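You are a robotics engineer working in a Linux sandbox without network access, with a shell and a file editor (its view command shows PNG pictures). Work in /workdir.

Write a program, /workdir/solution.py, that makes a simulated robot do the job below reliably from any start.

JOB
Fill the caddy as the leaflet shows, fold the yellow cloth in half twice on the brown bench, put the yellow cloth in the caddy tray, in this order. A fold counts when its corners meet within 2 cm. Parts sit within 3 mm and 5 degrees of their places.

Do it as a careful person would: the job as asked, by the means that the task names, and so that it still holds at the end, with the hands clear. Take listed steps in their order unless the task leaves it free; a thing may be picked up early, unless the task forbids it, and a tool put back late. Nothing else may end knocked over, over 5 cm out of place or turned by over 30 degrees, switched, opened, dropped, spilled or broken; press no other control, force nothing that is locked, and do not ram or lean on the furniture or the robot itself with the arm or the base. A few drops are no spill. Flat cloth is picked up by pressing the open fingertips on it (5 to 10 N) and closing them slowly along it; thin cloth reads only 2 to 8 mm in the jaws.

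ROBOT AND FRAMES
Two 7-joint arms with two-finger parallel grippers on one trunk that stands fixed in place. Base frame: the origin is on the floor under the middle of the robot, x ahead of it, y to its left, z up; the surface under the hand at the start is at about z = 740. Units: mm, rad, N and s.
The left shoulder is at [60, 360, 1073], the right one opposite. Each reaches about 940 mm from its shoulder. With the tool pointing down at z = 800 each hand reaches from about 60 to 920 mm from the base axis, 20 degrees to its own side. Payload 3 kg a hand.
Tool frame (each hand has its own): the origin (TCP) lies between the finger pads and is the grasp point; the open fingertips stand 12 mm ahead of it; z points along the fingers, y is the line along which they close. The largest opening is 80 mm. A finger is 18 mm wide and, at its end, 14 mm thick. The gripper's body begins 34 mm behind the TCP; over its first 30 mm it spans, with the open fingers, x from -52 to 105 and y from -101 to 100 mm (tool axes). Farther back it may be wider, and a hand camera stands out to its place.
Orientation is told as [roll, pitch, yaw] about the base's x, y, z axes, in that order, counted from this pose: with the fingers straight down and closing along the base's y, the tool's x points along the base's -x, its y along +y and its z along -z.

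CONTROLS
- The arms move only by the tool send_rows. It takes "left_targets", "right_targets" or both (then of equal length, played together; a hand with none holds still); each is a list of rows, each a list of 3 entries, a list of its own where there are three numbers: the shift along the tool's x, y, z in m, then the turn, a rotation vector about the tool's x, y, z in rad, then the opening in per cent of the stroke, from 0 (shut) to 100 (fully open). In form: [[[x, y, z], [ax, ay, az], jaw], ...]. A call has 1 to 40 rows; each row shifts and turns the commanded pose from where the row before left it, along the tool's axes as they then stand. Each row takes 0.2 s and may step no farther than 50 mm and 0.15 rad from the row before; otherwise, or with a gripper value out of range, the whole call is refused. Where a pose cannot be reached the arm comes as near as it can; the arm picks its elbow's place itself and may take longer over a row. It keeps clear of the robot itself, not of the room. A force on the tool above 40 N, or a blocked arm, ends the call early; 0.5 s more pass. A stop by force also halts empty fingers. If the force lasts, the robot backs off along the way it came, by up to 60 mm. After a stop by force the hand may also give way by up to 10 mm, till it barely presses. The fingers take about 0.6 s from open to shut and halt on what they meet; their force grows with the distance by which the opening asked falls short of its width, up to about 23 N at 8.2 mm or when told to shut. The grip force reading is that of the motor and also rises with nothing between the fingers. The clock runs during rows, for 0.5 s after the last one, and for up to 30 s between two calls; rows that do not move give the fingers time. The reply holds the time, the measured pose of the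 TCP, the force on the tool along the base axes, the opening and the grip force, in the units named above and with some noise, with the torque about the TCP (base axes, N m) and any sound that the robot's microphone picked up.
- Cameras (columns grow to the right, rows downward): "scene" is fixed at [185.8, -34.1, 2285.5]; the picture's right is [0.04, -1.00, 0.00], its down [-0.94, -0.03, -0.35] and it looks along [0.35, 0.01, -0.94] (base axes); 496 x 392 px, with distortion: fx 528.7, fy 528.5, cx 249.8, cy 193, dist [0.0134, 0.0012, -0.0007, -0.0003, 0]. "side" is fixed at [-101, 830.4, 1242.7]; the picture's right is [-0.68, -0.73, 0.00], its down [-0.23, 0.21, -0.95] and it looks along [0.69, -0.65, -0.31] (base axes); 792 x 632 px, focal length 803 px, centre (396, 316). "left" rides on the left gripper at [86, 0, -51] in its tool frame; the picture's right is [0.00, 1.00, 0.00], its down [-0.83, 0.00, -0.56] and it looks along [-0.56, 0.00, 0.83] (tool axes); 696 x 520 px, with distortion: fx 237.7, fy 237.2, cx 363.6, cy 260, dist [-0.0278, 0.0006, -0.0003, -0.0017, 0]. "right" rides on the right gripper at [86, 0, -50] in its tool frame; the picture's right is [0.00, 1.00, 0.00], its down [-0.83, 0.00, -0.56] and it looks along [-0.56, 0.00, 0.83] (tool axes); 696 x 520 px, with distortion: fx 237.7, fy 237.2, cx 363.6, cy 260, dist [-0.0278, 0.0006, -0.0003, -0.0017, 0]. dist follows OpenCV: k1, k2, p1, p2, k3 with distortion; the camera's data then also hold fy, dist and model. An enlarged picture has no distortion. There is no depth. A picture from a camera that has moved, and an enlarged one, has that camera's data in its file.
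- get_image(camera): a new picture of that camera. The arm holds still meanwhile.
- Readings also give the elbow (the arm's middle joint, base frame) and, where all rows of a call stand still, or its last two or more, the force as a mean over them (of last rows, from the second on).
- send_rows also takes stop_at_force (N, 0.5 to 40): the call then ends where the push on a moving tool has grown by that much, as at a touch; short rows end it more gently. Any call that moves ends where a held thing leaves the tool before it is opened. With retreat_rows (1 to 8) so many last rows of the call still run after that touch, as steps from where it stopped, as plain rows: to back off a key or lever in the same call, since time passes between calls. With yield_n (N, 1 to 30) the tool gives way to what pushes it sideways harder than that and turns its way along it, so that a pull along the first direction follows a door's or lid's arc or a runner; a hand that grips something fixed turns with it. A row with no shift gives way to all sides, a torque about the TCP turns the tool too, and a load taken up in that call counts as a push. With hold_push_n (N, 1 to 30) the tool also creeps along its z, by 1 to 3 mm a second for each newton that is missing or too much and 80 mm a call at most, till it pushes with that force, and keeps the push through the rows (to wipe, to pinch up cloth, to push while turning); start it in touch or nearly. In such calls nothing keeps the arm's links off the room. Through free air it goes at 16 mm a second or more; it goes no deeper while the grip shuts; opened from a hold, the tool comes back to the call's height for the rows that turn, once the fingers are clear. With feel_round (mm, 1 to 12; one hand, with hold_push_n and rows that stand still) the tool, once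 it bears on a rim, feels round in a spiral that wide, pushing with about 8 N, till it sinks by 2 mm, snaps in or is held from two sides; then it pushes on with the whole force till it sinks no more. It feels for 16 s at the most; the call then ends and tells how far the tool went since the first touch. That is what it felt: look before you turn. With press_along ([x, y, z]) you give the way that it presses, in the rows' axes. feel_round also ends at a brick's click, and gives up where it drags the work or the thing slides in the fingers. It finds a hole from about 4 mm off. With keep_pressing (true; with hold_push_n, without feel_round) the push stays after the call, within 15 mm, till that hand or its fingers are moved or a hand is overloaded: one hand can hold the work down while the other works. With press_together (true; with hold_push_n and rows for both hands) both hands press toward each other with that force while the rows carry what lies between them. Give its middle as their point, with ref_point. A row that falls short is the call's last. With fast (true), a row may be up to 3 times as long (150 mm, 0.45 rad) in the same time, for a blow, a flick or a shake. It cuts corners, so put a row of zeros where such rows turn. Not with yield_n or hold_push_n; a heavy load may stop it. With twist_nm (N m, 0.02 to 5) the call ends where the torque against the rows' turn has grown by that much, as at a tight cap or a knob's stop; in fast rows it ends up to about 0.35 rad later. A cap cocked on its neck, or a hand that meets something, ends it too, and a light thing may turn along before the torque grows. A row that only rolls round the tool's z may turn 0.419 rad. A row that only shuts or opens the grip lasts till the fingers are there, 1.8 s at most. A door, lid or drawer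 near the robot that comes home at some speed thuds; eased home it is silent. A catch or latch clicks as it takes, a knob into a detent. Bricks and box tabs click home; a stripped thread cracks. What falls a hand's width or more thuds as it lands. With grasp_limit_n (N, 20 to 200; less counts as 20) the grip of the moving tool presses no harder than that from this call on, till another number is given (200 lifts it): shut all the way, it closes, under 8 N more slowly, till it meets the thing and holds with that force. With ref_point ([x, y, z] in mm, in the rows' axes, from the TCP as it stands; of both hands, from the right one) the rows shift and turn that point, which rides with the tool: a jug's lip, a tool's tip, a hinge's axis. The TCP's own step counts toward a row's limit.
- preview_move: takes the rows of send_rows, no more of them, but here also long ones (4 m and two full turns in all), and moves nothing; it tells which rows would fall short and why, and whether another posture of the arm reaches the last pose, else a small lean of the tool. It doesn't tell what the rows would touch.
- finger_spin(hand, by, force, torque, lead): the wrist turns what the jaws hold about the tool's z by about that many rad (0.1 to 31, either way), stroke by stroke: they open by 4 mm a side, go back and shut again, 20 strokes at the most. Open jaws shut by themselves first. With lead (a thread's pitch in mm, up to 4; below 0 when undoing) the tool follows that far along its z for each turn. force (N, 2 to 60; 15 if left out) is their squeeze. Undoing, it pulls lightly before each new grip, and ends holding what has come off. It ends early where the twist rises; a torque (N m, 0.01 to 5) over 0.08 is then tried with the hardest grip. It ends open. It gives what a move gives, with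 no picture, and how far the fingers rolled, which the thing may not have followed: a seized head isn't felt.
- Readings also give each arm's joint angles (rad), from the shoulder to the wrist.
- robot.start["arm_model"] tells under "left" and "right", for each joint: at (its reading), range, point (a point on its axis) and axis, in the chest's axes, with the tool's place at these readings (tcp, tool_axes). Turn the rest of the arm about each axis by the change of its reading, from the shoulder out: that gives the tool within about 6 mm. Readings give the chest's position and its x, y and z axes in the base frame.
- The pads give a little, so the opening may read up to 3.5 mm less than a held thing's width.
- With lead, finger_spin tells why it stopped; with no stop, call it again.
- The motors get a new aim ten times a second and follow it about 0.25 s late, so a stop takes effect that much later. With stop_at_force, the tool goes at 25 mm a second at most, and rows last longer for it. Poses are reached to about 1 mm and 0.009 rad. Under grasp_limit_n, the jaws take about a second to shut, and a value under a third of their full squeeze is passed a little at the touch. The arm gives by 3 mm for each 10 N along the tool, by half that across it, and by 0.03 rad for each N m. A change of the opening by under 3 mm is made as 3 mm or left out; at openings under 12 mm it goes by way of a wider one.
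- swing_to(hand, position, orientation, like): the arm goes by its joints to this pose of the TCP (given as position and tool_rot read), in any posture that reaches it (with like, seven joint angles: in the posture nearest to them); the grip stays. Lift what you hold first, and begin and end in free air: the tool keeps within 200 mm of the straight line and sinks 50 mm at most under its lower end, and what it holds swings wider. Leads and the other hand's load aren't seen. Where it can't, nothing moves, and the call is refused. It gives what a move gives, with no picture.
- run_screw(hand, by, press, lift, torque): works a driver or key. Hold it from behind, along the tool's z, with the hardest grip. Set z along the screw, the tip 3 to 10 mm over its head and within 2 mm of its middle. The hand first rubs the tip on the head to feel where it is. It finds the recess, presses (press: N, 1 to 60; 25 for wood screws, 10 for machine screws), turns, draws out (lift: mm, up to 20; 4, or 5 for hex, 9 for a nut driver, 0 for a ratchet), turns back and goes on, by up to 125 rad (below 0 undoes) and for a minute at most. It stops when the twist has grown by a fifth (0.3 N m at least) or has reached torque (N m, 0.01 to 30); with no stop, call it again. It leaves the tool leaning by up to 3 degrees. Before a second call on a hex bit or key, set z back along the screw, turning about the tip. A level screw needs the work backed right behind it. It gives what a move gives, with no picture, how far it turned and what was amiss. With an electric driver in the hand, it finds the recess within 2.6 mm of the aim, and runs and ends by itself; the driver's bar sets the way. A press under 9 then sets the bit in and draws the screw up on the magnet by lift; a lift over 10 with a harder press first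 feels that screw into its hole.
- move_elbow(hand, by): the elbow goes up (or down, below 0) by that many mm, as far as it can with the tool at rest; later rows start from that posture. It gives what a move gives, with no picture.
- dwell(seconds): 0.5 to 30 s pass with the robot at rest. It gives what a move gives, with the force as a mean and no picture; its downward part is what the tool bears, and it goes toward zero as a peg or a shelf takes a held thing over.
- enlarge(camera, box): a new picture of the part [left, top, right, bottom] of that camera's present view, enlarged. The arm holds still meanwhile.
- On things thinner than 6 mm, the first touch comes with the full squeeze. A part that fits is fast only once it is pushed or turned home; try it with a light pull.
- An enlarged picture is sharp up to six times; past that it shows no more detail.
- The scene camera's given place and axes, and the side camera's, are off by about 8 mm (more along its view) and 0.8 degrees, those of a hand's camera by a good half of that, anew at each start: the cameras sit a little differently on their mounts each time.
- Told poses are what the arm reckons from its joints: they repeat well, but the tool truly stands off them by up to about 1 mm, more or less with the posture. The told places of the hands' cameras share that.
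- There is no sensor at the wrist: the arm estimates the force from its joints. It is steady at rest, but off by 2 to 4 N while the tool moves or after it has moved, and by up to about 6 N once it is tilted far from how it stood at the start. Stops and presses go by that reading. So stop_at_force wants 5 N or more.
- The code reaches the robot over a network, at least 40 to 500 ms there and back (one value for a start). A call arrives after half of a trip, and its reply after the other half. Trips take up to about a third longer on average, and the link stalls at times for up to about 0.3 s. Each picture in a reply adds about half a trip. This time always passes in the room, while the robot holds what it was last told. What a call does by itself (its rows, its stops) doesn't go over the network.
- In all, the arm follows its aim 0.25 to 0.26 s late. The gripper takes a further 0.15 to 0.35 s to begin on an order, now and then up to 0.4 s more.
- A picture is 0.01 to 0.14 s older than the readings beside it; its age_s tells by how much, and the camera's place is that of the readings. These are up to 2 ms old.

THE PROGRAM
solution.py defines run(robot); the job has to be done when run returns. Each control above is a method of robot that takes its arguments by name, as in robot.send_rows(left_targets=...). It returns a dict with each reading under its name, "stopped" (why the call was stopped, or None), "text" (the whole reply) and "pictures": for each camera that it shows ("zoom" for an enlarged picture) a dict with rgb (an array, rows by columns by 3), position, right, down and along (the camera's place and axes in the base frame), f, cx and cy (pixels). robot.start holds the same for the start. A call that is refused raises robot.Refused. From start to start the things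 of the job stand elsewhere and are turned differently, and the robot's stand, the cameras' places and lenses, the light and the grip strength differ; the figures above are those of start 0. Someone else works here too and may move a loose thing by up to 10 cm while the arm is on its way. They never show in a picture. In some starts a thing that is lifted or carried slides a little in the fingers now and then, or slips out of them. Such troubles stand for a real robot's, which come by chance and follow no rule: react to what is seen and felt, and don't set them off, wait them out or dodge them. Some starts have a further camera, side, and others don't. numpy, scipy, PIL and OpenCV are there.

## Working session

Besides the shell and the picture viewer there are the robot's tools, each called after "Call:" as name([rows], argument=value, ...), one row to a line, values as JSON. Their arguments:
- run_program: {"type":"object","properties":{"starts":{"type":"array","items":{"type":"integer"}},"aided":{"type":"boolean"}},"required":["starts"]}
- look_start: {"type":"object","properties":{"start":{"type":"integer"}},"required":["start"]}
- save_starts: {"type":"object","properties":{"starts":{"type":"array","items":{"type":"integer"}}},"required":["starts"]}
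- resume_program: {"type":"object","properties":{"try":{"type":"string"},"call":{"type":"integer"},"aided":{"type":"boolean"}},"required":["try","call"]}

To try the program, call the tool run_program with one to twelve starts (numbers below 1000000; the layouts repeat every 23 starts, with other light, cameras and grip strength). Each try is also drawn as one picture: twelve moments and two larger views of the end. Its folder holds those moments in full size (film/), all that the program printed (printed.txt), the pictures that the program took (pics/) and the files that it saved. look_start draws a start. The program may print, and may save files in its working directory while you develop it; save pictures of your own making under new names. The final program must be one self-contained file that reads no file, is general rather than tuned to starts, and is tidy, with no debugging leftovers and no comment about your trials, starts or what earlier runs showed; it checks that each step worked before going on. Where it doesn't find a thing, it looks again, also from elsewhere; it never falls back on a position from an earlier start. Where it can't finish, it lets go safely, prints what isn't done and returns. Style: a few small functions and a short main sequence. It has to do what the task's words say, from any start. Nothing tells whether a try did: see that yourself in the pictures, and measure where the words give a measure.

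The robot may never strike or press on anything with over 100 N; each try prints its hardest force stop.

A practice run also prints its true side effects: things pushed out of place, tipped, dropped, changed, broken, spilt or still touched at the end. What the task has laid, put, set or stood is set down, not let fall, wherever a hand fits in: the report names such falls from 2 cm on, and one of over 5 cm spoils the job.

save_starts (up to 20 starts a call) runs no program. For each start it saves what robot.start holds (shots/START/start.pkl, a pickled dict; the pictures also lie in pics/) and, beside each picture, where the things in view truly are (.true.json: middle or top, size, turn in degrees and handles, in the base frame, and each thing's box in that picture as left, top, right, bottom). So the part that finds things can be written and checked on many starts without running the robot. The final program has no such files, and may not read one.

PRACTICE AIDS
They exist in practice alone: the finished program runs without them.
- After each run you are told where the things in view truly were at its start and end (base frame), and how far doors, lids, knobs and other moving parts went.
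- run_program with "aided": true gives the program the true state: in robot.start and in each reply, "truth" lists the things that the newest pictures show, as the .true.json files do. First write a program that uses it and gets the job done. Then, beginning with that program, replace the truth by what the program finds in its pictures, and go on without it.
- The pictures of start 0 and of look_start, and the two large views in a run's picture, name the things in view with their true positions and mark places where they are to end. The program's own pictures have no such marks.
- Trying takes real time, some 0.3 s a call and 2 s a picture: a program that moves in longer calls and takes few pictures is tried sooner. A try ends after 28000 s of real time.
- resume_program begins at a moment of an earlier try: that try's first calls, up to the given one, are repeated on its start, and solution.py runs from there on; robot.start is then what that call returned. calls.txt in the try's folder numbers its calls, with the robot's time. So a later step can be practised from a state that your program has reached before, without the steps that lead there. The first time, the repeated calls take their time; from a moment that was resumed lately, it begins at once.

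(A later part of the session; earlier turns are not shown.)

```bash
cd /workdir; sed -n 285,312p dev/cloth.py; cat dev/items.py
```

```text
    A heap is best taken by its two ends, anything wider by the free corners of a long edge, away from where it was last held."""
    heap, pairs = cloth.area < 0.33 * SIZE ** 2, []
    for (a, a_free), (b, b_free) in permutations(cloth.tips(), 2):
        heading, length = heading_of(a, b), norm(a - b)
        beside = (cloth.points - a) @ ahead(heading)
        outside = min((beside > 0).mean(), (beside < 0).mean())
        again = sum(min((norm(p[:2] - place[:2]) for place, _ in held.values()), default=100) < 75 for p in (a, b))
        merit = (length + 0.5 * norm(vec(a, b) - cloth.middle).sum()) / SIZE + 0.25 * (a_free + b_free) - 0.3 * again * cloth.area / SIZE ** 2
        if abs(heading) < 1.85 and length > 170 and (heap or length < SIZE + 25):
            pairs.append((merit - 0.3 * (again > 1) - 0.05 * abs(heading) - (0 if heap else 3 * outside) + CHANCE.normal(0, 0.04 * doubt), a, b))
    pairs.sort(key=lambda p: -p[0])
    log("pairs", [(round(p[0], 2), *p[1][:2].round(), *p[2][:2].round()) for p in pairs[:4]])
    return [tips for merit, *tips in pairs[:5] if merit > pairs[0][0] - 0.4]


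def opening_holds(scene, cloth, pairs, held, doubt):
    """Holds near the pairs of tips. Where an edge is too short, its corner is turned in on the side that last felt thicker."""
    thick = max(held, key=lambda h: held[h][1]) if len(held) > 1 and np.ptp([gap for _, gap in held.values()]) > 0.4 else None
    for tips in pairs:
        heading, length = heading_of(*tips), norm(tips[0] - tips[1])
        flap = np.clip(SIZE - length - 14, 0, 60) * (cloth.area > 0.6 * SIZE ** 2 and abs(heading) < 0.5)
        aims = [tip - SIDE[h] * ahead(heading + np.pi / 2) * flap * (h == thick) + CHANCE.uniform(0, 5 * min(doubt, 4)) * unit(cloth.middle - tip)
                for h, tip in zip(HANDS, tips)]
        choices = [stances(h, scene, cloth.spots_near(h, aim_at, heading, scene.front)) for h, aim_at in zip(HANDS, aims)]
        log("flap", thick, round(flap))
        for grips in islice(pairings(choices), 0, 20, 6):
            yield Hold(grips, scene.lane(70, length) + 315 * UP)



# ---------------------------------------------------------------- the parts and the caddy

# Mean and spread of each colour, as View.tint gives it.
COLOURS = {
    "amber": ((0.26, -0.35, -0.80), (0.13, 0.19, 0.33)), "cream": ((-0.09, 0.04, 0.15), (0.05, 0.06, 0.28)),
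    "black": ((-0.13, 0.16, -0.90), (0.08, 0.09, 0.50)), "bristle": ((-0.07, -0.03, 0.20), (0.04, 0.06, 0.25)),
    "metal": ((-0.16, 0.16, 0.05), (0.06, 0.08, 0.32)), "red": ((0.75, -0.05, -0.65), (0.25, 0.12, 0.35)),
    "orange": ((0.33, -0.52, -0.30), (0.14, 0.24, 0.38)), "green": ((-0.38, 0.03, -0.45), (0.13, 0.09, 0.45)),
    "blue": ((-0.47, 0.60, -0.35), (0.17, 0.20, 0.45)), "white": ((-0.16, 0.15, 0.38), (0.06, 0.07, 0.22)),
}
BLOCK = BENCH + 28
SEAT = BENCH + 8


def likeness(view, colour):
    """A map of how much each pixel looks like the colour."""
    if colour not in view.maps:
        mean, spread = COLOURS[colour]
        view.maps[colour] = (np.exp(-(((view.tint - mean) / spread) ** 2).sum(2) / 3) * view.open).astype(np.float32)
    return view.maps[colour]


def round_the_axis(z, r, ways):
    """Points (or directions) with the given heights and radii, each in all the level ways."""
    return (z[:, None, None] * UP + r[:, None, None] * ways).reshape(-1, 3)


def across_rings(points, eye):
    """The outward way across the pictures of circles round the z axis."""
    way = unit(np.cross(np.cross(UP, points), points - eye))
    return way * np.sign((way[:, :2] * points[:, :2]).sum(1))[:, None]


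class Part:
    """A solid of revolution. outline lists (height, radius, colour of the piece that ends there) from the foot up."""

    brighter = False

    def __init__(self, name, hole, hold, outline):
        self.name, self.hole, self.bore, self.hold = name, vec(*hole[:2], 0), hole[2], hold
        self.corners = vec((0, 0), *[o[:2] for o in outline])
        colours = np.array([o[2] for o in outline])
        steps = np.diff(self.corners, axis=0)
        self.faces = unit(steps[:, ::-1] * [-1, 1])
        self.banded = colours[1:] != colours[:-1]
        counts = np.ceil(norm(steps) / 8).astype(int) * (norm(steps) > 2)
        piece = np.repeat(np.arange(len(steps)), counts)
        share = np.concatenate([(np.arange(n) + 0.5) / max(n, 1) for n in counts])
        self.z, self.r = (self.corners[piece] + share[:, None] * steps[piece]).T
        self.nz, self.nr = self.faces[piece].T
        self.points, self.normals = round_the_axis(self.z, self.r, circle(14)), round_the_axis(self.nz, self.nr, circle(14))
        self.areas = np.repeat(self.r * norm(steps)[piece] / counts[piece], 14)
        self.colours = np.repeat(colours[piece], 14)
        self.height, self.radius = self.corners.max(0)
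        self.width = 2 * self.r[np.abs(self.z - hold) < 11].max()
        self.opening = min(80, self.width + 24)

    def scores(self, view, foot, shifts, axes=LEVEL):
        """How well the picture's colours agree with the part at each shift from foot."""
        points, normals = foot + self.points @ axes.T, self.normals @ axes.T
        facing = (normals * unit(view.eye - points)).sum(1)
        weight = self.areas * facing * (facing > 0.3) * (points[:, 2] > BLOCK * (foot[2] == SEAT))
        total, shares = np.zeros(len(shifts)), 1e-9
        for colour in set(self.colours[weight > 0]):
            alike, mine = likeness(view, colour), self.colours == colour
            inside, rim = mine & (weight > 0), mine & (np.abs(facing) < 0.25) & (self.areas > 12)
            share = np.sqrt(weight[inside].sum())
            total += sample(alike, view.pixels(shifts[:, None] + points[inside])) @ weight[inside] / share
            if rim.any():
                total -= share * sample(alike, view.pixels(shifts[:, None] + points[rim] + 4 * normals[rim])).mean(1)
            shares += share
        return total / shares

    def contour(self, eye):
        """Points on the flanks, rims and colour borders that show from eye, and the ways across them (own axes)."""
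        cos = (self.r - self.nz * (eye[2] - self.z) / (self.nr + 1e-9)) / (norm(eye[:2]) + 1e-9)
        on = np.abs(cos) < 0.9
        angle = np.arctan2(eye[1], eye[0]) + np.arccos(cos[on])[:, None] * [-1, 1]
        ways = np.stack([np.cos(angle), np.sin(angle), 0 * angle], -1)
        rims = round_the_axis(*self.corners[1:-1].T, circle(32))
        below, above = ((round_the_axis(*f.T, circle(32)) * unit(eye - rims)).sum(1) for f in (self.faces[:-1], self.faces[1:]))
        bend = self.faces[1:, 0] * self.faces[:-1, 1] - self.faces[1:, 1] * self.faces[:-1, 0]
        rims = rims[(below * above < 0) & np.repeat(bend > 0.4, 32) | (np.minimum(below, above) > 0.3) & np.repeat(self.banded, 32)]
        return (np.vstack([round_the_axis(self.z[on], self.r[on], ways), rims]),
                np.vstack([round_the_axis(self.nz[on], self.nr[on], ways), across_rings(rims, eye)]))

    def box(self, foot, axes=LEVEL, margin=8):
        return foot + np.vstack([(self.radius + margin) * circle(8) + z * UP for z in (-margin, self.height + margin)]) @ axes.T


class Hole:
    """The rim of a part's hole; it is looked for and measured like a part."""

    brighter = True

    def __init__(self, radius):
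        self.radius = radius

    def scores(self, view, centre, shifts):
        inner, outer = (view.pixels(centre + shifts[:, None] + (self.radius + d) * circle(20)) for d in (-2.2, 2.2))
        step = (sample(view.tint[..., 2], outer) - sample(view.tint[..., 2], inner)) * view.shows(outer) * view.shows(inner)
        return np.clip(step / 0.3, -1, 1).mean(1) - 0.3

    def contour(self, eye):
        return self.radius * circle(48), across_rings(self.radius * circle(48), eye)


# In the leaflet's order: the hole's place from the caddy's middle with its radius, the height to grip at, the outline.
PARTS = [
    Part("oil bottle", (-78, 40, 20.45), 96, [
        (0, 19.7, "amber"), (23.2, 20.4, "amber"), (60.3, 20.4, "cream"), (65.4, 19.8, "amber"), (83.5, 10, "amber"),
        (83.6, 12.1, "black"), (100, 11.8, "black"), (100, 0, "black")]),
    Part("wax brush", (-76, -40, 10.45), 96, [
        (0, 9.8, "red"), (31, 9.9, "red"), (58.5, 7.9, "red"), (74.5, 9.8, "red"), (74.6, 10.4, "metal"), (92.3, 10.4, "metal"),
        (108, 11.5, "bristle"), (118.3, 9.2, "bristle"), (121, 0, "bristle")]),
    Part("touch-up pen", (-76.2, -103, 8.4), 92, [
        (0, 7.9, "orange"), (28.9, 8.3, "orange"), (70.4, 8.4, "cream"), (78.7, 8.6, "orange"), (111.6, 8.5, "orange"),
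        (111.6, 0, "orange")]),
    Part("wax tin", (-135.8, 85, 27.45), 36, [
        (0, 26.3, "metal"), (3.7, 27.2, "metal"), (31.6, 27, "green"), (42.6, 27.5, "metal"), (43, 24.1, "metal"), (43, 0, "green")]),
    Part("filler stick", (-138.9, -5, 14.5), 60, [
        (0, 13.9, "blue"), (21.1, 14.4, "blue"), (46.3, 14.6, "cream"), (77.3, 14.5, "blue"), (77.3, 0, "blue")]),
    Part("graphite puffer", (-139.1, -84.8, 12.5), 66, [
        (0, 11.8, "black"), (23.1, 12.3, "black"), (55.3, 12.5, "metal"), (62.3, 11.7, "black"), (68.3, 7.2, "black"),
        (76.5, 7.1, "white"), (79, 3.8, "white"), (96, 2, "white"), (96, 0, "white")]),
]
HOLE = {part: Hole(part.bore) for part in PARTS}
SEEN = 0.25


def fit(residuals, start):
    return least_squares(residuals, start, loss="soft_l1", f_scale=0.2).x


def search(thing, view, place, span, step=2.0):
    """The best place for a standing part or a hole within span of place, and its score."""
    shifts = square(span, step)
    scores = thing.scores(view, place, shifts)
    return place + shifts[scores.argmax()], scores.max()


def sight(thing, view, place, reach, axes=LEVEL):
    """The thing's own edge points that the view shows, and the planes in which it shows them."""
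    points, across = thing.contour((view.eye - place) @ axes)
    found, planes = view.edges(place + points @ axes.T, across @ axes.T, reach, thing.brighter)
    return points[found], planes


def refine(thing, view, place):
    """Fits a standing part or a hole to the edges near its place."""
    for reach in (2.5, 1.2, 0.7):
        points, planes = sight(thing, view, place, reach)
        place = place + at(fit(lambda d: np.r_[view.miss(place + at(d, 0) + points, planes), 0.1 * d], np.zeros(2)), 0)
    return place


def fit_pose(part, view, foot, axes, spread):
    """Fits a part's foot and axes to its edges. spread: how far they may shift (mm) and turn (rad) along their axes."""
    def pose(x):
        turned = axes @ turn(at(x[3:] * spread[3:], 0))
        return foot + axes @ (x[:3] * spread[:3]) + part.hold * (axes - turned)[:, 2], turned

    def residuals(x):
        place, turned = pose(x)
        return np.r_[view.miss(place + points @ turned.T, planes), 0.25 * x]

    x = np.zeros(5)
    for reach in (3, 2, 1.2, 0.7):
        points, planes = sight(part, view, pose(x)[0], reach, pose(x)[1])
        x = fit(residuals, x)
    return pose(x)


def fit_caddy(views, free, middle, axes):
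    """Fits the caddy's middle and axes to the rims of its free holes."""
    def residuals(x):
        turned = turn(x[3] / 100 * UP) @ axes
        misses = [view.miss(middle + x[:3] + turned @ p.hole + points, planes) for view, p, points, planes in rims]
        return np.concatenate(misses + [x * [0.05, 0.05, 0.5, 0.5]])

    x = np.zeros(4)
    for reach in (2.5, 1.2, 0.6):
        rims = [(view, p, *sight(HOLE[p], view, middle + x[:3] + turn(x[3] / 100 * UP) @ axes @ p.hole, reach)) for view in views for p in free]
        x = fit(residuals, x)
    return middle + x[:3], turn(x[3] / 100 * UP) @ axes


def scan_for(part, views):
    """Searches the whole bench for a standing part; returns its foot and the score."""
    best = None, -1.0
    for view in views:
        for tile in grid(np.arange(580, 1000, 100), np.arange(-800, 900, 100)) + BENCH * UP:
            if norm((tile - view.eye)[:2]) < 560 and view.shows(view.pixels(tile + square(50, 50))).any():
                best = max(best, search(part, view, tile, 50, 5 if part.radius < 15 else 8.3), key=lambda b: b[1])
    return best


def scan_for_caddy(views, free):
    """Searches for the pattern of the free holes; returns the caddy's middle, its axes and the score."""
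    xs, ys = np.arange(400, 1100, 2.0), np.arange(-1000, 500, 2.0)
    best = None, None, -1.0
    for view in views:
        px = view.pixels(grid(xs, ys).reshape(len(xs), -1, 3) + BLOCK * UP)
        light, shown = sample(view.tint[..., 2], px), view.shows(px)
        rims = {}
        for part in free:
            rims[part] = 0
            for c in circle(16)[:, :2]:
                inner, outer = (np.rint(-c * (part.bore + d) / 2).astype(int) for d in (-3.5, 3.5))
                step = (np.roll(light, outer, (0, 1)) - np.roll(light, inner, (0, 1))) * np.roll(shown, outer, (0, 1))
                rims[part] = rims[part] + np.clip(step / 0.3, -1, 1) * np.roll(shown, inner, (0, 1)) / 16
        for yaw in np.radians(np.arange(-40, 41, 2)):
            axes = turn(yaw * UP)
            total = sum(np.roll(rims[p], np.rint(-axes @ p.hole / 2).astype(int)[:2], (0, 1)) for p in free) / len(free)
            i, j = np.unravel_index(total.argmax(), total.shape)
            best = max(best, (vec(xs[i], ys[j], BLOCK), axes, total[i, j] - 0.3 - 0.02 * abs(yaw)), key=lambda b: b[2])
    return best


def calibrate(views, places):
    """Solves for both hand cameras' mounts and for the places of the things that their views show."""
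    sightings = []
    for view in views:
        for thing, place in places.items():
            if norm(place - view.eye) < 480:
                found, score = search(thing, view, place, 22)
                if score > SEEN:
                    sightings.append((view, thing, *sight(thing, view, refine(thing, view, found), 0.7)))
    things, spread = list(places), vec(4, 4, 4, 0.007, 0.007, 0.007)

    def unpack(x):
        return ({h: x[6 * k:6 * k + 6] * spread for k, h in enumerate(HANDS)},
                {t: places[t] + at(x[12 + 2 * k:], 0) for k, t in enumerate(things)})

    def residuals(x):
        mounts, where = unpack(x)
        for view in views:
            view.remount(mounts[view.hand])
        misses = [view.miss(where[thing] + points, planes) for view, thing, points, planes in sightings]
        return np.concatenate(misses + [x[:12], x[12:] / 20])

    mounts, where = unpack(fit(residuals, np.zeros(12 + 2 * len(things))))
    for view in views:
        view.remount(mounts[view.hand])
    return mounts, where
```

```bash
cd /workdir; cat dev/fill.py
```

```text
# ---------------------------------------------------------------- what is where

class Scene:
    """The last seen places: the parts' feet, the caddy, and points on the cloth and the leaflet."""

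    def __init__(self):
        self.feet, self.seated = {}, []
        self.caddy, self.caddy_axes, self.front = None, LEVEL, None
        self.heap = self.leaflet = np.zeros((0, 3))

    @property
    def cloth(self):
        return np.median(self.heap, axis=0) if len(self.heap) else self.caddy + [0, 400, 0]

    def lane(self, x, span=290):
        """Where the middle of two hands this far apart is x beyond the bench's front edge, to the left of the caddy."""
        return vec(self.front + x, max(0, self.caddy[1] + 245 + span / 2), BENCH)

    def hole(self, part):
        return self.caddy + self.caddy_axes @ part.hole

    def caddy_points(self):
        top = grid(np.linspace(-170, 170, 18), np.linspace(-125, 125, 14))
        return self.caddy + (top + 17 * UP * (top[:, :1] > -55)) @ self.caddy_axes.T

    def obstacles(self, without=None):
        """Balls (x, y, z, radius) that fill the standing parts and the clutter."""
        balls = [np.column_stack([foot + p.z[:, None] * UP, p.r]) for p, foot in self.feet.items() if p is not without]
        return np.vstack(balls + [as_balls(self.heap, -6), as_balls(self.leaflet, -6)])

    def fixtures(self):
        """Balls that fill all but the cloth."""
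        parts = [np.column_stack([foot + p.z[:, None] * UP, p.r]) for p, foot in self.feet.items()]
        return np.vstack(parts + [as_balls(self.caddy_points(), 0), as_balls(self.leaflet, 0)])


def as_balls(points, radius):
    return np.column_stack([points, np.full(len(points), radius)])


def yellow(view):
    red, blue = view.tint[..., 0], view.tint[..., 1]
    return ((blue + 0.5 * red < -0.14) & (-0.22 < red) & (red < 0.03 - 0.12 * blue)).astype(np.float32)


def find_clutter(views):
    """Points on the heaped cloth and on the leaning leaflet."""
    ground = grid(np.arange(530, 1100, 12), np.arange(-900, 900, 12)) + BENCH * UP
    heap, leaflet = [np.zeros((0, 3))], [np.zeros((0, 3))]
    for view in views:
        cloth = cv2.erode(yellow(view), np.ones((3, 3)))
        near = ground[norm((ground - view.eye)[:, :2]) < 420]
        heap += [near[sample(cloth, view.pixels(near + 25 * UP)) > 0.5] + h * UP for h in (20, 50)]
        white = cv2.erode((likeness(view, "white") > 0.3).astype(np.float32), np.ones((5, 5)))
        sheet = ground[(sample(white, view.pixels(ground)) > 0.5) & (ground[:, 0] > 880) & (np.abs(ground[:, 1] - view.eye[1]) < 350)]
        if len(sheet) > 20:
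            leaflet.append(sheet + 1.5 * (sheet[:, :1] - np.percentile(sheet[:, 0], 3)) * UP)
    return np.vstack(heap), np.vstack(leaflet)


def viewpoint(hand, target, yaw, height, back=0.0):
    """A reachable pose from which the hand's camera has the target in the open part of its picture."""
    return *within_reach(hand, at(target, height) - back * turn(yaw * UP)[:, 0], aim(yaw)), 80


def parked(hand):
    return vec(470, 540 * SIDE[hand], 1060), aim(), 80


def look_with_both(bot, poses):
    bot.both({h: [poses[h], poses[h]] for h in HANDS})
    return [bot.look(h) for h in HANDS]


def survey(bot, scene):
    """Finds the parts that are still loose, the caddy, and the clutter; looks from more places if need be."""
    loose = [p for p in PARTS if p not in scene.seated]
    views, found, caddy = [], {p: (None, -1.0) for p in loose}, (None, None, -1.0)
    for x, left, right, z in ((670, 380, -400, 1100), (600, 130, -200, 1130), (680, 560, -560, 1020), (720, 230, -170, 1000)):
        new = look_with_both(bot, {"left": (vec(x, left, z), aim(), 80), "right": (vec(x, right, z), aim(), 80)})
        views += new
        found = {p: max(found[p], scan_for(p, new), key=lambda f: f[1]) for p in loose}
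        if loose:
            caddy = max(caddy, scan_for_caddy(new, loose), key=lambda c: c[2])
        if len(views) > 2 and caddy[2] > SEEN and all(score > SEEN + 0.1 for _, score in found.values()):
            break
    log("survey", len(views), {p.name: (f[0].round(), round(f[1], 2)) for p, f in found.items()}, caddy[0], caddy[2])
    if caddy[2] < SEEN:
        raise Trouble("the caddy was not found")
    scene.caddy, scene.caddy_axes = caddy[:2]
    scene.feet = {p: at(scene.hole(p), SEAT) for p in scene.seated}
    scene.feet.update({p: foot for p, (foot, score) in found.items() if score > SEEN})
    scene.heap, scene.leaflet = find_clutter(views)
    return views


def align_caddy(scene, holes):
    """Fits the caddy's pose to measured holes {part: centre}."""
    seen, model = vec(*holes.values()), vec(*[p.hole for p in holes])
    if len(holes) > 1:
        a, b = model - model.mean(0), seen - seen.mean(0)
        scene.caddy_axes = turn(np.arctan2(np.cross(a, b)[:, 2].sum(), (a * b).sum()) * UP)
    scene.caddy = seen.mean(0) - scene.caddy_axes @ model.mean(0)


def calibrate_cameras(bot, scene, views):
    """Views the parts and the holes from several sides and corrects the hand cameras' told places."""
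    targets = {"left": np.median(list(scene.feet.values()), axis=0), "right": np.mean([scene.hole(p) for p in PARTS], 0)}
    for turned, height, back in ((1.0, 0, 30), (0.0, -30, 0), (-1.1, 0, 30)):
        views = views + look_with_both(bot, {
            h: viewpoint(h, targets[h], turned * SIDE[h], height + (975 if h == "left" else 930), back - 40 * (h == "right")) for h in HANDS})
    bot.mount, where = calibrate(views, {**scene.feet, **{HOLE[p]: scene.hole(p) for p in PARTS}})
    scene.feet = {p: where[p] for p in scene.feet}
    align_caddy(scene, {p: where[HOLE[p]] for p in PARTS})
    log("mount", bot.mount, scene.caddy, scene.caddy_axes[1, 0], {p.name: f.round(1) for p, f in scene.feet.items()})


# ---------------------------------------------------------------- choosing grips

# Boxes round the gripper's body, its camera and the wrist, in tool axes with y mirrored.
HULL = vec(((-52, 0, -110), (40, 103, -34)), ((40, 0, -110), (105, 26, -38)), ((100, 0, -115), (130, 26, -66)), ((-56, 0, -270), (56, 56, -100)))
TILTS = np.radians([0, 8, 15, 22, 28, 33, 37, 41, -12, -24, -34, -42])


def clearance(position, axes, boxes, balls):
    q = (balls[:, :3] - position) @ axes
    q[:, 1] = np.abs(q[:, 1])
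    return (norm(np.maximum(np.maximum(boxes[:, :1] - q, q - boxes[:, 1:]), 0)) - balls[:, 3]).min(initial=100)


def best_yaw(hand, scene, part, foot, tilt, opening):
    """The yaw with the most room for holding the part at this foot and tilt, and its merit (about mm of room)."""
    position = foot + part.hold * UP
    balls, caddy = scene.obstacles(part), as_balls(scene.caddy_points(), 0)
    balls, caddy = (b[norm(b[:, :3] - position) < 260] for b in (balls, caddy))
    y = opening / 2
    fingers = vec(((-10, 0, -14), (10, y + 15, 12)), ((-12, 0, -34), (12, y + 40, -10)))
    best = 0.0, -100.0
    for off in np.radians(np.arange(-90, 191, 10)):
        yaw = bearing(hand, position) - SIDE[hand] * off
        axes = aim(yaw, tilt)
        reach = spare_reach(hand, position, axes)
        if reach < 0 or abs(yaw + 0.9 * SIDE[hand]) > 3.0:
            continue
        camera = position + axes @ vec(105, 0, -38)
        room = min(clearance(position, axes, np.vstack([HULL, fingers]), balls), clearance(position, axes, HULL, caddy),
                   camera[2] - BENCH + 4 if camera[0] > 480 else 100, 30)
        merit = min(room, 9 + 0.25 * room) - 2.5 * abs(off) - 0.3 * max(0, 20 - reach) - 8 * abs(tilt) * abs(np.sin(off))
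        best = max(best, (yaw, merit), key=lambda b: b[1])
    return best


def plan_carry(hand, scene, part, goal):
    """(merit, hand, tilt, yaw at the part, yaw at the goal) for carrying the part upright to the goal."""
    plans = [(-100.0, hand, 0, 0, 0)]
    for tilt in TILTS:
        there, merit = best_yaw(hand, scene, part, goal, tilt, part.width + 12)
        if merit > plans[0][0]:
            here, merit_here = best_yaw(hand, scene, part, scene.feet[part], tilt, part.opening)
            plans.append((min(merit, merit_here) + 0.1 * max(merit, merit_here) - 7 * abs(tilt - 0.15), hand, tilt, here, there))
    return max(plans, key=lambda p: p[0])


def relay_spots(scene, part):
    """Free places on the bench that both hands reach, the best first."""
    spots = grid(np.arange(575, 760, 20), np.arange(-240, 260, 20)) + BENCH * UP
    things = np.vstack([scene.obstacles(part)[:, :3], scene.caddy_points()])
    room = norm((spots[:, None] - things)[..., :2]).min(1) - part.radius
    far = np.maximum(*[norm((spots - shoulder(h))[:, :2]) for h in HANDS])
    merit = np.minimum(room, 90) - 0.6 * np.maximum(far - 740, 0) - 0.02 * far - 1000 * (room < 25)
    return spots[np.argsort(-merit)[:13:4]]


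def plan_step(scene, part):
    """The next carry for a part: into its hole, or to where the other hand can take it on."""
    seat = at(scene.hole(part), SEAT)
    direct = max((plan_carry(h, scene, part, seat) for h in HANDS), key=lambda p: p[0])
    if direct[0] > 5:
        return direct, seat
    relay = max(((plan_carry(h, scene, part, spot), spot) for spot in relay_spots(scene, part) for h in HANDS), key=lambda p: p[0][0])
    plan, goal = (direct, seat) if direct[0] > 0 and (direct[0] > relay[0][0] - 3 or norm(relay[1] - scene.feet[part]) < 90) else relay
    if plan[0] < -15:
        raise Trouble(f"the {part.name} cannot be reached")
    return plan, goal


# ---------------------------------------------------------------- filling the caddy

CARRY = BENCH + 148


def other(hand):
    return HANDS[hand == "left"]


def go(bot, hand, *path):
    """Moves one hand along a path while the other one stays out of the way."""
    paths = {hand: path}
    if norm(bot.pos(other(hand)) - parked(other(hand))[0]) > 20:
        paths[other(hand)] = [parked(other(hand))]
    stopped = bot.both(paths)
    if stopped or norm(bot.pos(hand) - path[-1][0]) > 8:
        raise Trouble(f"the {hand} hand did not get there: {stopped}")


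def refresh(scene, view):
    """Follows the loose parts that this view shows in a new place."""
    for part, foot in list(scene.feet.items()):
        if part not in scene.seated and view.shows(view.pixels(part.box(foot, margin=0))).mean() > 0.6:
            found, score = search(part, view, foot, 9, 3)
            if score < SEEN:
                found, score = search(part, view, foot, 120, 5)
                if score > SEEN + 0.1:
                    log("MOVED", part.name, foot, found, score)
                    scene.feet[part] = search(part, view, found, 6)[0]


def spot(bot, scene, part, hand, closely):
    """Measures a standing part from where the hand is; None if it is no longer at its place."""
    view, foot = bot.look(hand), scene.feet[part]
    refresh(scene, view)
    found, score = search(part, view, foot, 12)
    log("spot", part.name, found, round(score, 2))
    if score < SEEN - 0.1 * closely or scene.feet[part] is not foot:
        if scene.feet[part] is foot:
            del scene.feet[part]
        return None
    scene.feet[part] = refine(part, view, found)
    return scene.feet[part]


def rise(bot, hand, z=BENCH + 190):
    if bot.pos(hand)[2] < z - 5:
        bot.move(hand, (at(bot.pos(hand), z), None, None))


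def pick(bot, scene, part, hand, axes):
    """Grips a standing part, looking at it on the way down. Returns whether it is in the fingers."""
    planned = scene.feet[part]
    high = BENCH + 170 - 60 * min(axes[2, 0], 0)
    go(bot, hand, (at(bot.pos(hand), max(bot.pos(hand)[2], high)), None, None), *[(at(planned, high), axes, part.opening)] * 2)
    for z in (BENCH + part.hold + 28, BENCH + part.hold, None):
        foot = spot(bot, scene, part, hand, z is None)
        if foot is None or norm(foot - planned) > 14:
            return False
        if z is None:
            break
        go(bot, hand, (at(foot, bot.pos(hand)[2]), axes, None), (at(foot, z + 5), axes, None), (at(foot, z), axes, None))
    bot.settle(hand, foot + part.hold * UP, axes, 1.5)
    bot.grip(hand, 0)
    log("gripped", bot.gap(hand), bot.pos(hand) - foot, bot.force(hand), tr(bot, part))
    return abs(bot.gap(hand) - part.width + 1) < 4


def in_tool(bot, hand, foot, axes):
    return bot.rot(hand).T @ (foot - bot.pos(hand)), bot.rot(hand).T @ axes


def in_base(bot, hand, held):
    return bot.pos(hand) + bot.rot(hand) @ held[0], bot.rot(hand) @ held[1]


def tool_pose(held, foot, axes):
    """The tool's pose that stands the held part upright at foot, with about the given axes."""
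    axes = turn(np.cross(axes @ held[1][:, 2], UP)) @ axes
    return foot - axes @ held[0], axes, None


def follow_slide(bot, hand, part, held, view, also):
    """Measures how the part now sits in the fingers, in an enlarged view that includes the points also."""
    foot, axes = in_base(bot, hand, held)
    slides = -np.arange(-6, 36, 1.5)[:, None] * axes[:, 2]
    best = None, None, -1.0
    for pitch in np.radians([0, -3, 3, -7, 7, -12, 12]):
        turned = axes @ turn([0, pitch, 0])
        place = foot + part.hold * (axes - turned)[:, 2]
        scores = part.scores(view, place, slides, turned) - 0.5 * abs(pitch)
        best = max(best, (place + slides[scores.argmax()], turned, scores.max()), key=lambda b: b[2])
    close = bot.look(hand, np.vstack([part.box(*best[:2], 4), also]))
    new = fit_pose(part, close, *best[:2], vec(2, 0.6, 4, 0.006, 0.02))
    log("slide", round(best[2], 2), axes.T @ (best[0] - foot), "->", axes.T @ (new[0] - foot), np.degrees(axes.T @ new[1][:, 2])[:2], new[0], tr(bot, part))
    return in_tool(bot, hand, *new), close


def find_hole(scene, part, view):
    """Updates the caddy's place from a view above the part's hole."""
    free, shifts = [p for p in PARTS if p not in scene.seated], square(12, 1.5)
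    scores = sum(np.maximum(HOLE[p].scores(view, scene.hole(p), shifts), 0) for p in free)
    if scores.max() < 0.1 * len(free) + 0.05:
        scene.caddy = None
        raise Trouble("the caddy is no longer at its place")
    return free, scene.caddy + shifts[scores.argmax()]


def lower(bot, hand, held, foot, axes, above):
    """Lowers the held part toward foot till it touches; returns how far above foot it stopped."""
    near = tool_pose(held, at(foot, above), axes)
    bot.move(hand, near, step=14)
    bot.settle(hand, *near[:2], 0.3)
    log("near", bot.pos(hand) - near[0])
    bot.move(hand, tool_pose(held, foot - 3 * UP, axes), step=5, stop_at_force=6)
    return in_base(bot, hand, held)[0][2] - foot[2]


def insert(bot, scene, part, hand, held, axes):
    """Lowers the held part into its hole; if it meets the rim, lifts it, looks and tries a little to one side."""
    for nudge in ((0, 0), (0, 0), (1.3, 0), (-1.3, 0), (0, 1.2), (0, -1.2), (2.6, 0), (-2.6, 0)):
        go(bot, hand, *[tool_pose(held, scene.hole(part) + (42 + k) * UP, axes) for k in (2, 0)])
        view = bot.look(hand)
        free, middle = find_hole(scene, part, view)
        held, close = follow_slide(bot, hand, part, held, view, scene.hole(part) + (part.bore + 6) * circle(8))
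        middle, scene.caddy_axes = fit_caddy([view, close], free, middle, scene.caddy_axes)
        log("caddy", middle, middle - scene.caddy)
        scene.caddy = at(middle, BLOCK)
        seat = at(scene.hole(part), SEAT) + turn(yaw_of(hand, axes) * UP) @ at(nudge, 0)
        short = lower(bot, hand, held, seat, axes, BLOCK + 12)
        log("INSERT", part.name, nudge, round(short, 1), bot.force(hand), tr(bot, part))
        if short < 5:
            return at(scene.hole(part), SEAT)
        rise(bot, hand, bot.pos(hand)[2] + 25)
    raise Trouble(f"the {part.name} does not go into its hole")


def stand(bot, part, hand, held, foot, axes):
    """Stands the held part on the bench."""
    for _ in range(3):
        go(bot, hand, *[tool_pose(held, foot + (42 + k) * UP, axes) for k in (2, 0)])
        held, _ = follow_slide(bot, hand, part, held, bot.look(hand), bot.pos(hand))
        short = lower(bot, hand, held, foot, axes, BENCH + 14)
        log("stand", round(short, 1), tr(bot, part))
        if short < 5:
            break
    return foot


def carry(bot, scene, part, plan, goal):
    """Takes a part to the goal: its hole, or a place on the bench."""
    _, hand, tilt, here, there = plan
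    log("PLAN", part.name, np.round(plan[0], 1), hand, np.degrees(plan[2:]).round(), goal)
    if pick(bot, scene, part, hand, aim(here, tilt)):
        foot, upright = scene.feet.pop(part), turn(here * UP)
        view = bot.look(hand, part.box(foot))
        new = fit_pose(part, view, foot, upright, vec(3, 3, 0.7, 0.012, 0.008))
        log("A", upright.T @ (new[0] - foot), np.degrees(upright.T @ new[1][:, 2])[:2], new[0], tr(bot, part))
        held, axes = in_tool(bot, hand, *new), aim(there, tilt)
        go(bot, hand, (at(bot.pos(hand), CARRY + part.hold), None, None), tool_pose(held, at(goal, CARRY), axes))
        if goal[2] == SEAT:
            scene.feet[part] = insert(bot, scene, part, hand, held, axes)
            scene.seated.append(part)
        else:
            scene.feet[part] = stand(bot, part, hand, held, goal, axes)
    bot.grip(hand, max(bot.jaw[hand], part.width + 12))
    rise(bot, hand)
    log("left", tr(bot, part))


def fill_caddy(bot, scene):
    calibrate_cameras(bot, scene, survey(bot, scene))
    for part in PARTS:
        for _ in range(6):
            if part not in scene.feet or scene.caddy is None:
                survey(bot, scene)
            if part in scene.feet:
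                try:
                    carry(bot, scene, part, *plan_step(scene, part))
                except Trouble as trouble:
                    log("TROUBLE", trouble, bot.gap("left"), bot.gap("right"), tr(bot, part))
                    bot.call("dwell", seconds=2)
                    log("TROUBLE", tr(bot, part))
                    for hand in HANDS:
                        bot.grip(hand, 80)
                        rise(bot, hand)
                    survey(bot, scene)
            if part in scene.seated or part not in scene.feet:
                break
```

```bash
cd /workdir; for f in dbg quick c17 t9 tops e3 r1 c18; do echo "--- $f"; cat dev/$f.py; done; cat dev/b.sh dev/sh.sh
```

```text
--- dbg


# ---- dev only
import pickle, traceback, time, re
LOG = []
VIEWS = []
BOT = [None]
np.set_printoptions(suppress=True, linewidth=200, precision=2)


def log(*a):
    LOG.append(f"[{BOT[0].state['time_s']:.0f} c{BOT[0].calls}] " + " ".join(str(x) for x in a).replace("array", "").replace("np.float64", "").replace("np.float32", ""))
    open("log.txt", "w").write("\n".join(LOG) + "\n")


def truth(bot, key):
    for t in bot.state.get("truth") or []:
        if t["name"].endswith(key):
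            return t


def tr(bot, part):
    t = truth(bot, part.name.split()[-1])
    return t and f"TRUE {t['centre']} tilt {t['tilt']} z {t['foot_top_z']}"


def trc(bot):
    t = truth(bot, "cloth")
    return t and f"TRUE {[[int(x) for x in c] for c in t['own_corners']]} open {t['lies_open']} top {t['top_z']}"


def gaps(bot):
    return [round(bot.gap(h), 1) for h in HANDS]


def rel(bot):
    if not truth(bot, "cloth"):
        return None
    c = vec(*truth(bot, "cloth")["own_corners"])
    d = norm(c[:, None, :2] - c[:, :2])
    return f"HALF {np.sort(d, 1)[:, 1].max():.0f} MISS {d.max():.0f} {c.astype(int).tolist()}"


_call, _look, _init = Bot.call, Bot.look, Bot.__init__


def call_(self, name, **args):
    r = _call(self, name, **args)
    self.calls += 1
    if r.get("stopped") and "as much as was asked" not in r["stopped"]:
        log("STOPPED", r["stopped"][:200])
    return r


def look_(self, *a, **k):
    v = _look(self, *a, **k)
    pic = dict(v.picture)
    pic["rgb"] = cv2.imencode(".png", pic["rgb"])[1]
    VIEWS.append(dict(pic=pic, hand=v.hand, tool=v.tool, mount=self.mount.get(v.hand), mounts=dict(self.mount), truth=self.state.get("truth"), call=self.calls, t=self.state["time_s"]))
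    return v


def init_(self, robot):
    self.calls = 0
    BOT[0] = self
    _init(self, robot)


Bot.call, Bot.look, Bot.__init__ = call_, look_, init_
_run = run


def run(robot):
    t0 = time.time()
    try:
        _run(robot)
    except Exception:
        log(traceback.format_exc())
        print(traceback.format_exc()[-60:])
    log("real", round(time.time() - t0))
    pickle.dump(VIEWS, open("views.pkl", "wb"))
--- quick


# ---- dev only: throw the parts off the bench
def quick_clear(bot, scene):
    calibrate_cameras(bot, scene, survey(bot, scene))
    y0 = max(0, scene.caddy[1] + 390)
    for part, foot in sorted(scene.feet.items(), key=lambda f: -f[0].height):
        if foot[1] > y0 + 420:
            continue
        hand = "left"
        for tilt in (0.15, 0.3, 0.45, 0.6, 0.7):
            axes = aim(bearing(hand, foot), tilt)
            if spare_reach(hand, foot + part.hold * UP, axes) > 5:
                break
        bot.both({"left": [(at(foot, 920), axes, 80)], "right": [parked("right")]}, step=140, spin=0.4, fast=True)
        bot.move(hand, (foot + part.hold * UP, axes, 80))
        bot.grip(hand, 0)
        bot.move(hand, (at(foot, 980), None, None), (vec(400, 560, 980), aim(), None), step=140, spin=0.4, fast=True)
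        bot.grip(hand, 80)
    scene.feet = {p: at(scene.hole(p), SEAT) for p in PARTS}
    scene.seated = list(PARTS)


def corners(bot):
    return vec(*truth(bot, "cloth")["own_corners"])
--- c17


def run(robot):
    bot = Bot(robot)
    scene = Scene()
    quick_clear(bot, scene)
    fold_and_stow(bot, scene)
--- t9
from tops import *
import solution; solution.log=lambda *a: OUT.append(a)
OUT=[]
for r in sorted(glob.glob('/workdir/runs/060_*')):
    V=load(os.path.basename(r)); res=[]; op=[]
    for v in V:
        view=mkview(v)
        if v['hand']=='left' and 565<view.eye[0]<700 and view.eye[2]>900 and abs(yaw_of('left',v['tool'][1])+1.57)<0.5 and 'dist' in v['pic']:
            x,s=front_in(view); res.append(f"{x:.1f}/{s:.3f}")
    lines=[l for l in open(r+'/log.txt') if ' SEEN ' in l]; W={v['call']:v for v in V}
    for l in lines:
        v=W[int(l.split()[1][1:-1])]; view=mkview(v); o=Outline(view,vec(700,view.eye[1],0))
        if o.area>0.66*SIZE**2:
            ok=o.lies_open(); C=np.array(cloth_truth(v)['own_corners'],float); good=max(norm(C[:,:2]-c[:2]).min() for c in o.corners()[:2])<10
            if ok or good: op.append(f"c{v['call']}:{'ok' if ok and good else ('FALSE' if ok else 'miss')+str(OUT[-1][1:])}")
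    print(r[-7:],res[:5],' '.join(op))
--- tops
import sys,glob,os; sys.path.insert(0,'/workdir/dev')
from lv import *
for f in ('core','items','fill','cloth'): exec(open(f'/workdir/dev/{f}.py').read())
np.set_printoptions(suppress=True,precision=1,linewidth=200)
log=lambda *a:None
def mkview(v): return View(v['pic'],v['mount'],v['hand'],v['tool'])
def cloth_truth(v):
    t=[x for x in v['truth'] or [] if 'cloth' in x['name']]
    return t[0] if t else None
def tops(pattern):
    out=[]; last=None
    for r in sorted(glob.glob(f'/workdir/runs/{pattern}')):
        for v in load(os.path.basename(r)):
            t=cloth_truth(v)
            if v['hand']=='left' and abs(v['tool'][0][2]-1080)<5 and v['tool'][2]>70 and t and t['own_corners']!=last:
                out.append((os.path.basename(r),v)); last=t['own_corners']
    return out
--- e3


def run(robot):
    bot, scene = Bot(robot), Scene()
    fill_caddy(bot, scene)
    bot.look("right")
--- r1


def resumed(robot):
    """dev only: bot and scene for a resumed try"""
    bot, scene = Bot(robot), Scene()
    bot.mount = {h: vec(*m) for h, m in MOUNT.items()}
    scene.caddy = vec(730, CADDY_Y, BLOCK)
    scene.front = 520.0
    scene.feet = {p: at(scene.hole(p), SEAT) for p in PARTS}
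    scene.seated = list(PARTS)
    return bot, scene
--- c18


def run(robot):
    bot, scene = resumed(robot)
    near = scene.lane(160)
    for step in (slide_out, fold, turn_round, slide_out, fold, slide_out, stow):
        cloth = see_cloth(bot, scene, near)
        cloth.oblong((0, 1), (0, 1))
        log("STATE", step.__name__, overhangs(scene, cloth), rel(bot))
        near = step(bot, scene, cloth)
    see_tray(bot, scene).oblong((0, 1), (0, 1))
cd /workdir; f=""; for n in "$@"; do f="$f dev/$n.py"; done; cat $f > solution.py && python -c "import solution" && wc -l solution.py
# short log: sh dev/sh.sh RUN [grep pattern]
grep -v "^    \|^  File" /workdir/runs/$1/log.txt | grep -e "${2:-.}" | sed -e 's/ open [0-9].*//' -e 's/^\[\([0-9]*\) c/[\1 /' -e 's/\], \[/|/g' -e 's/, / /g' -e 's/  */ /g' | cut -c1-${3:-170}
```

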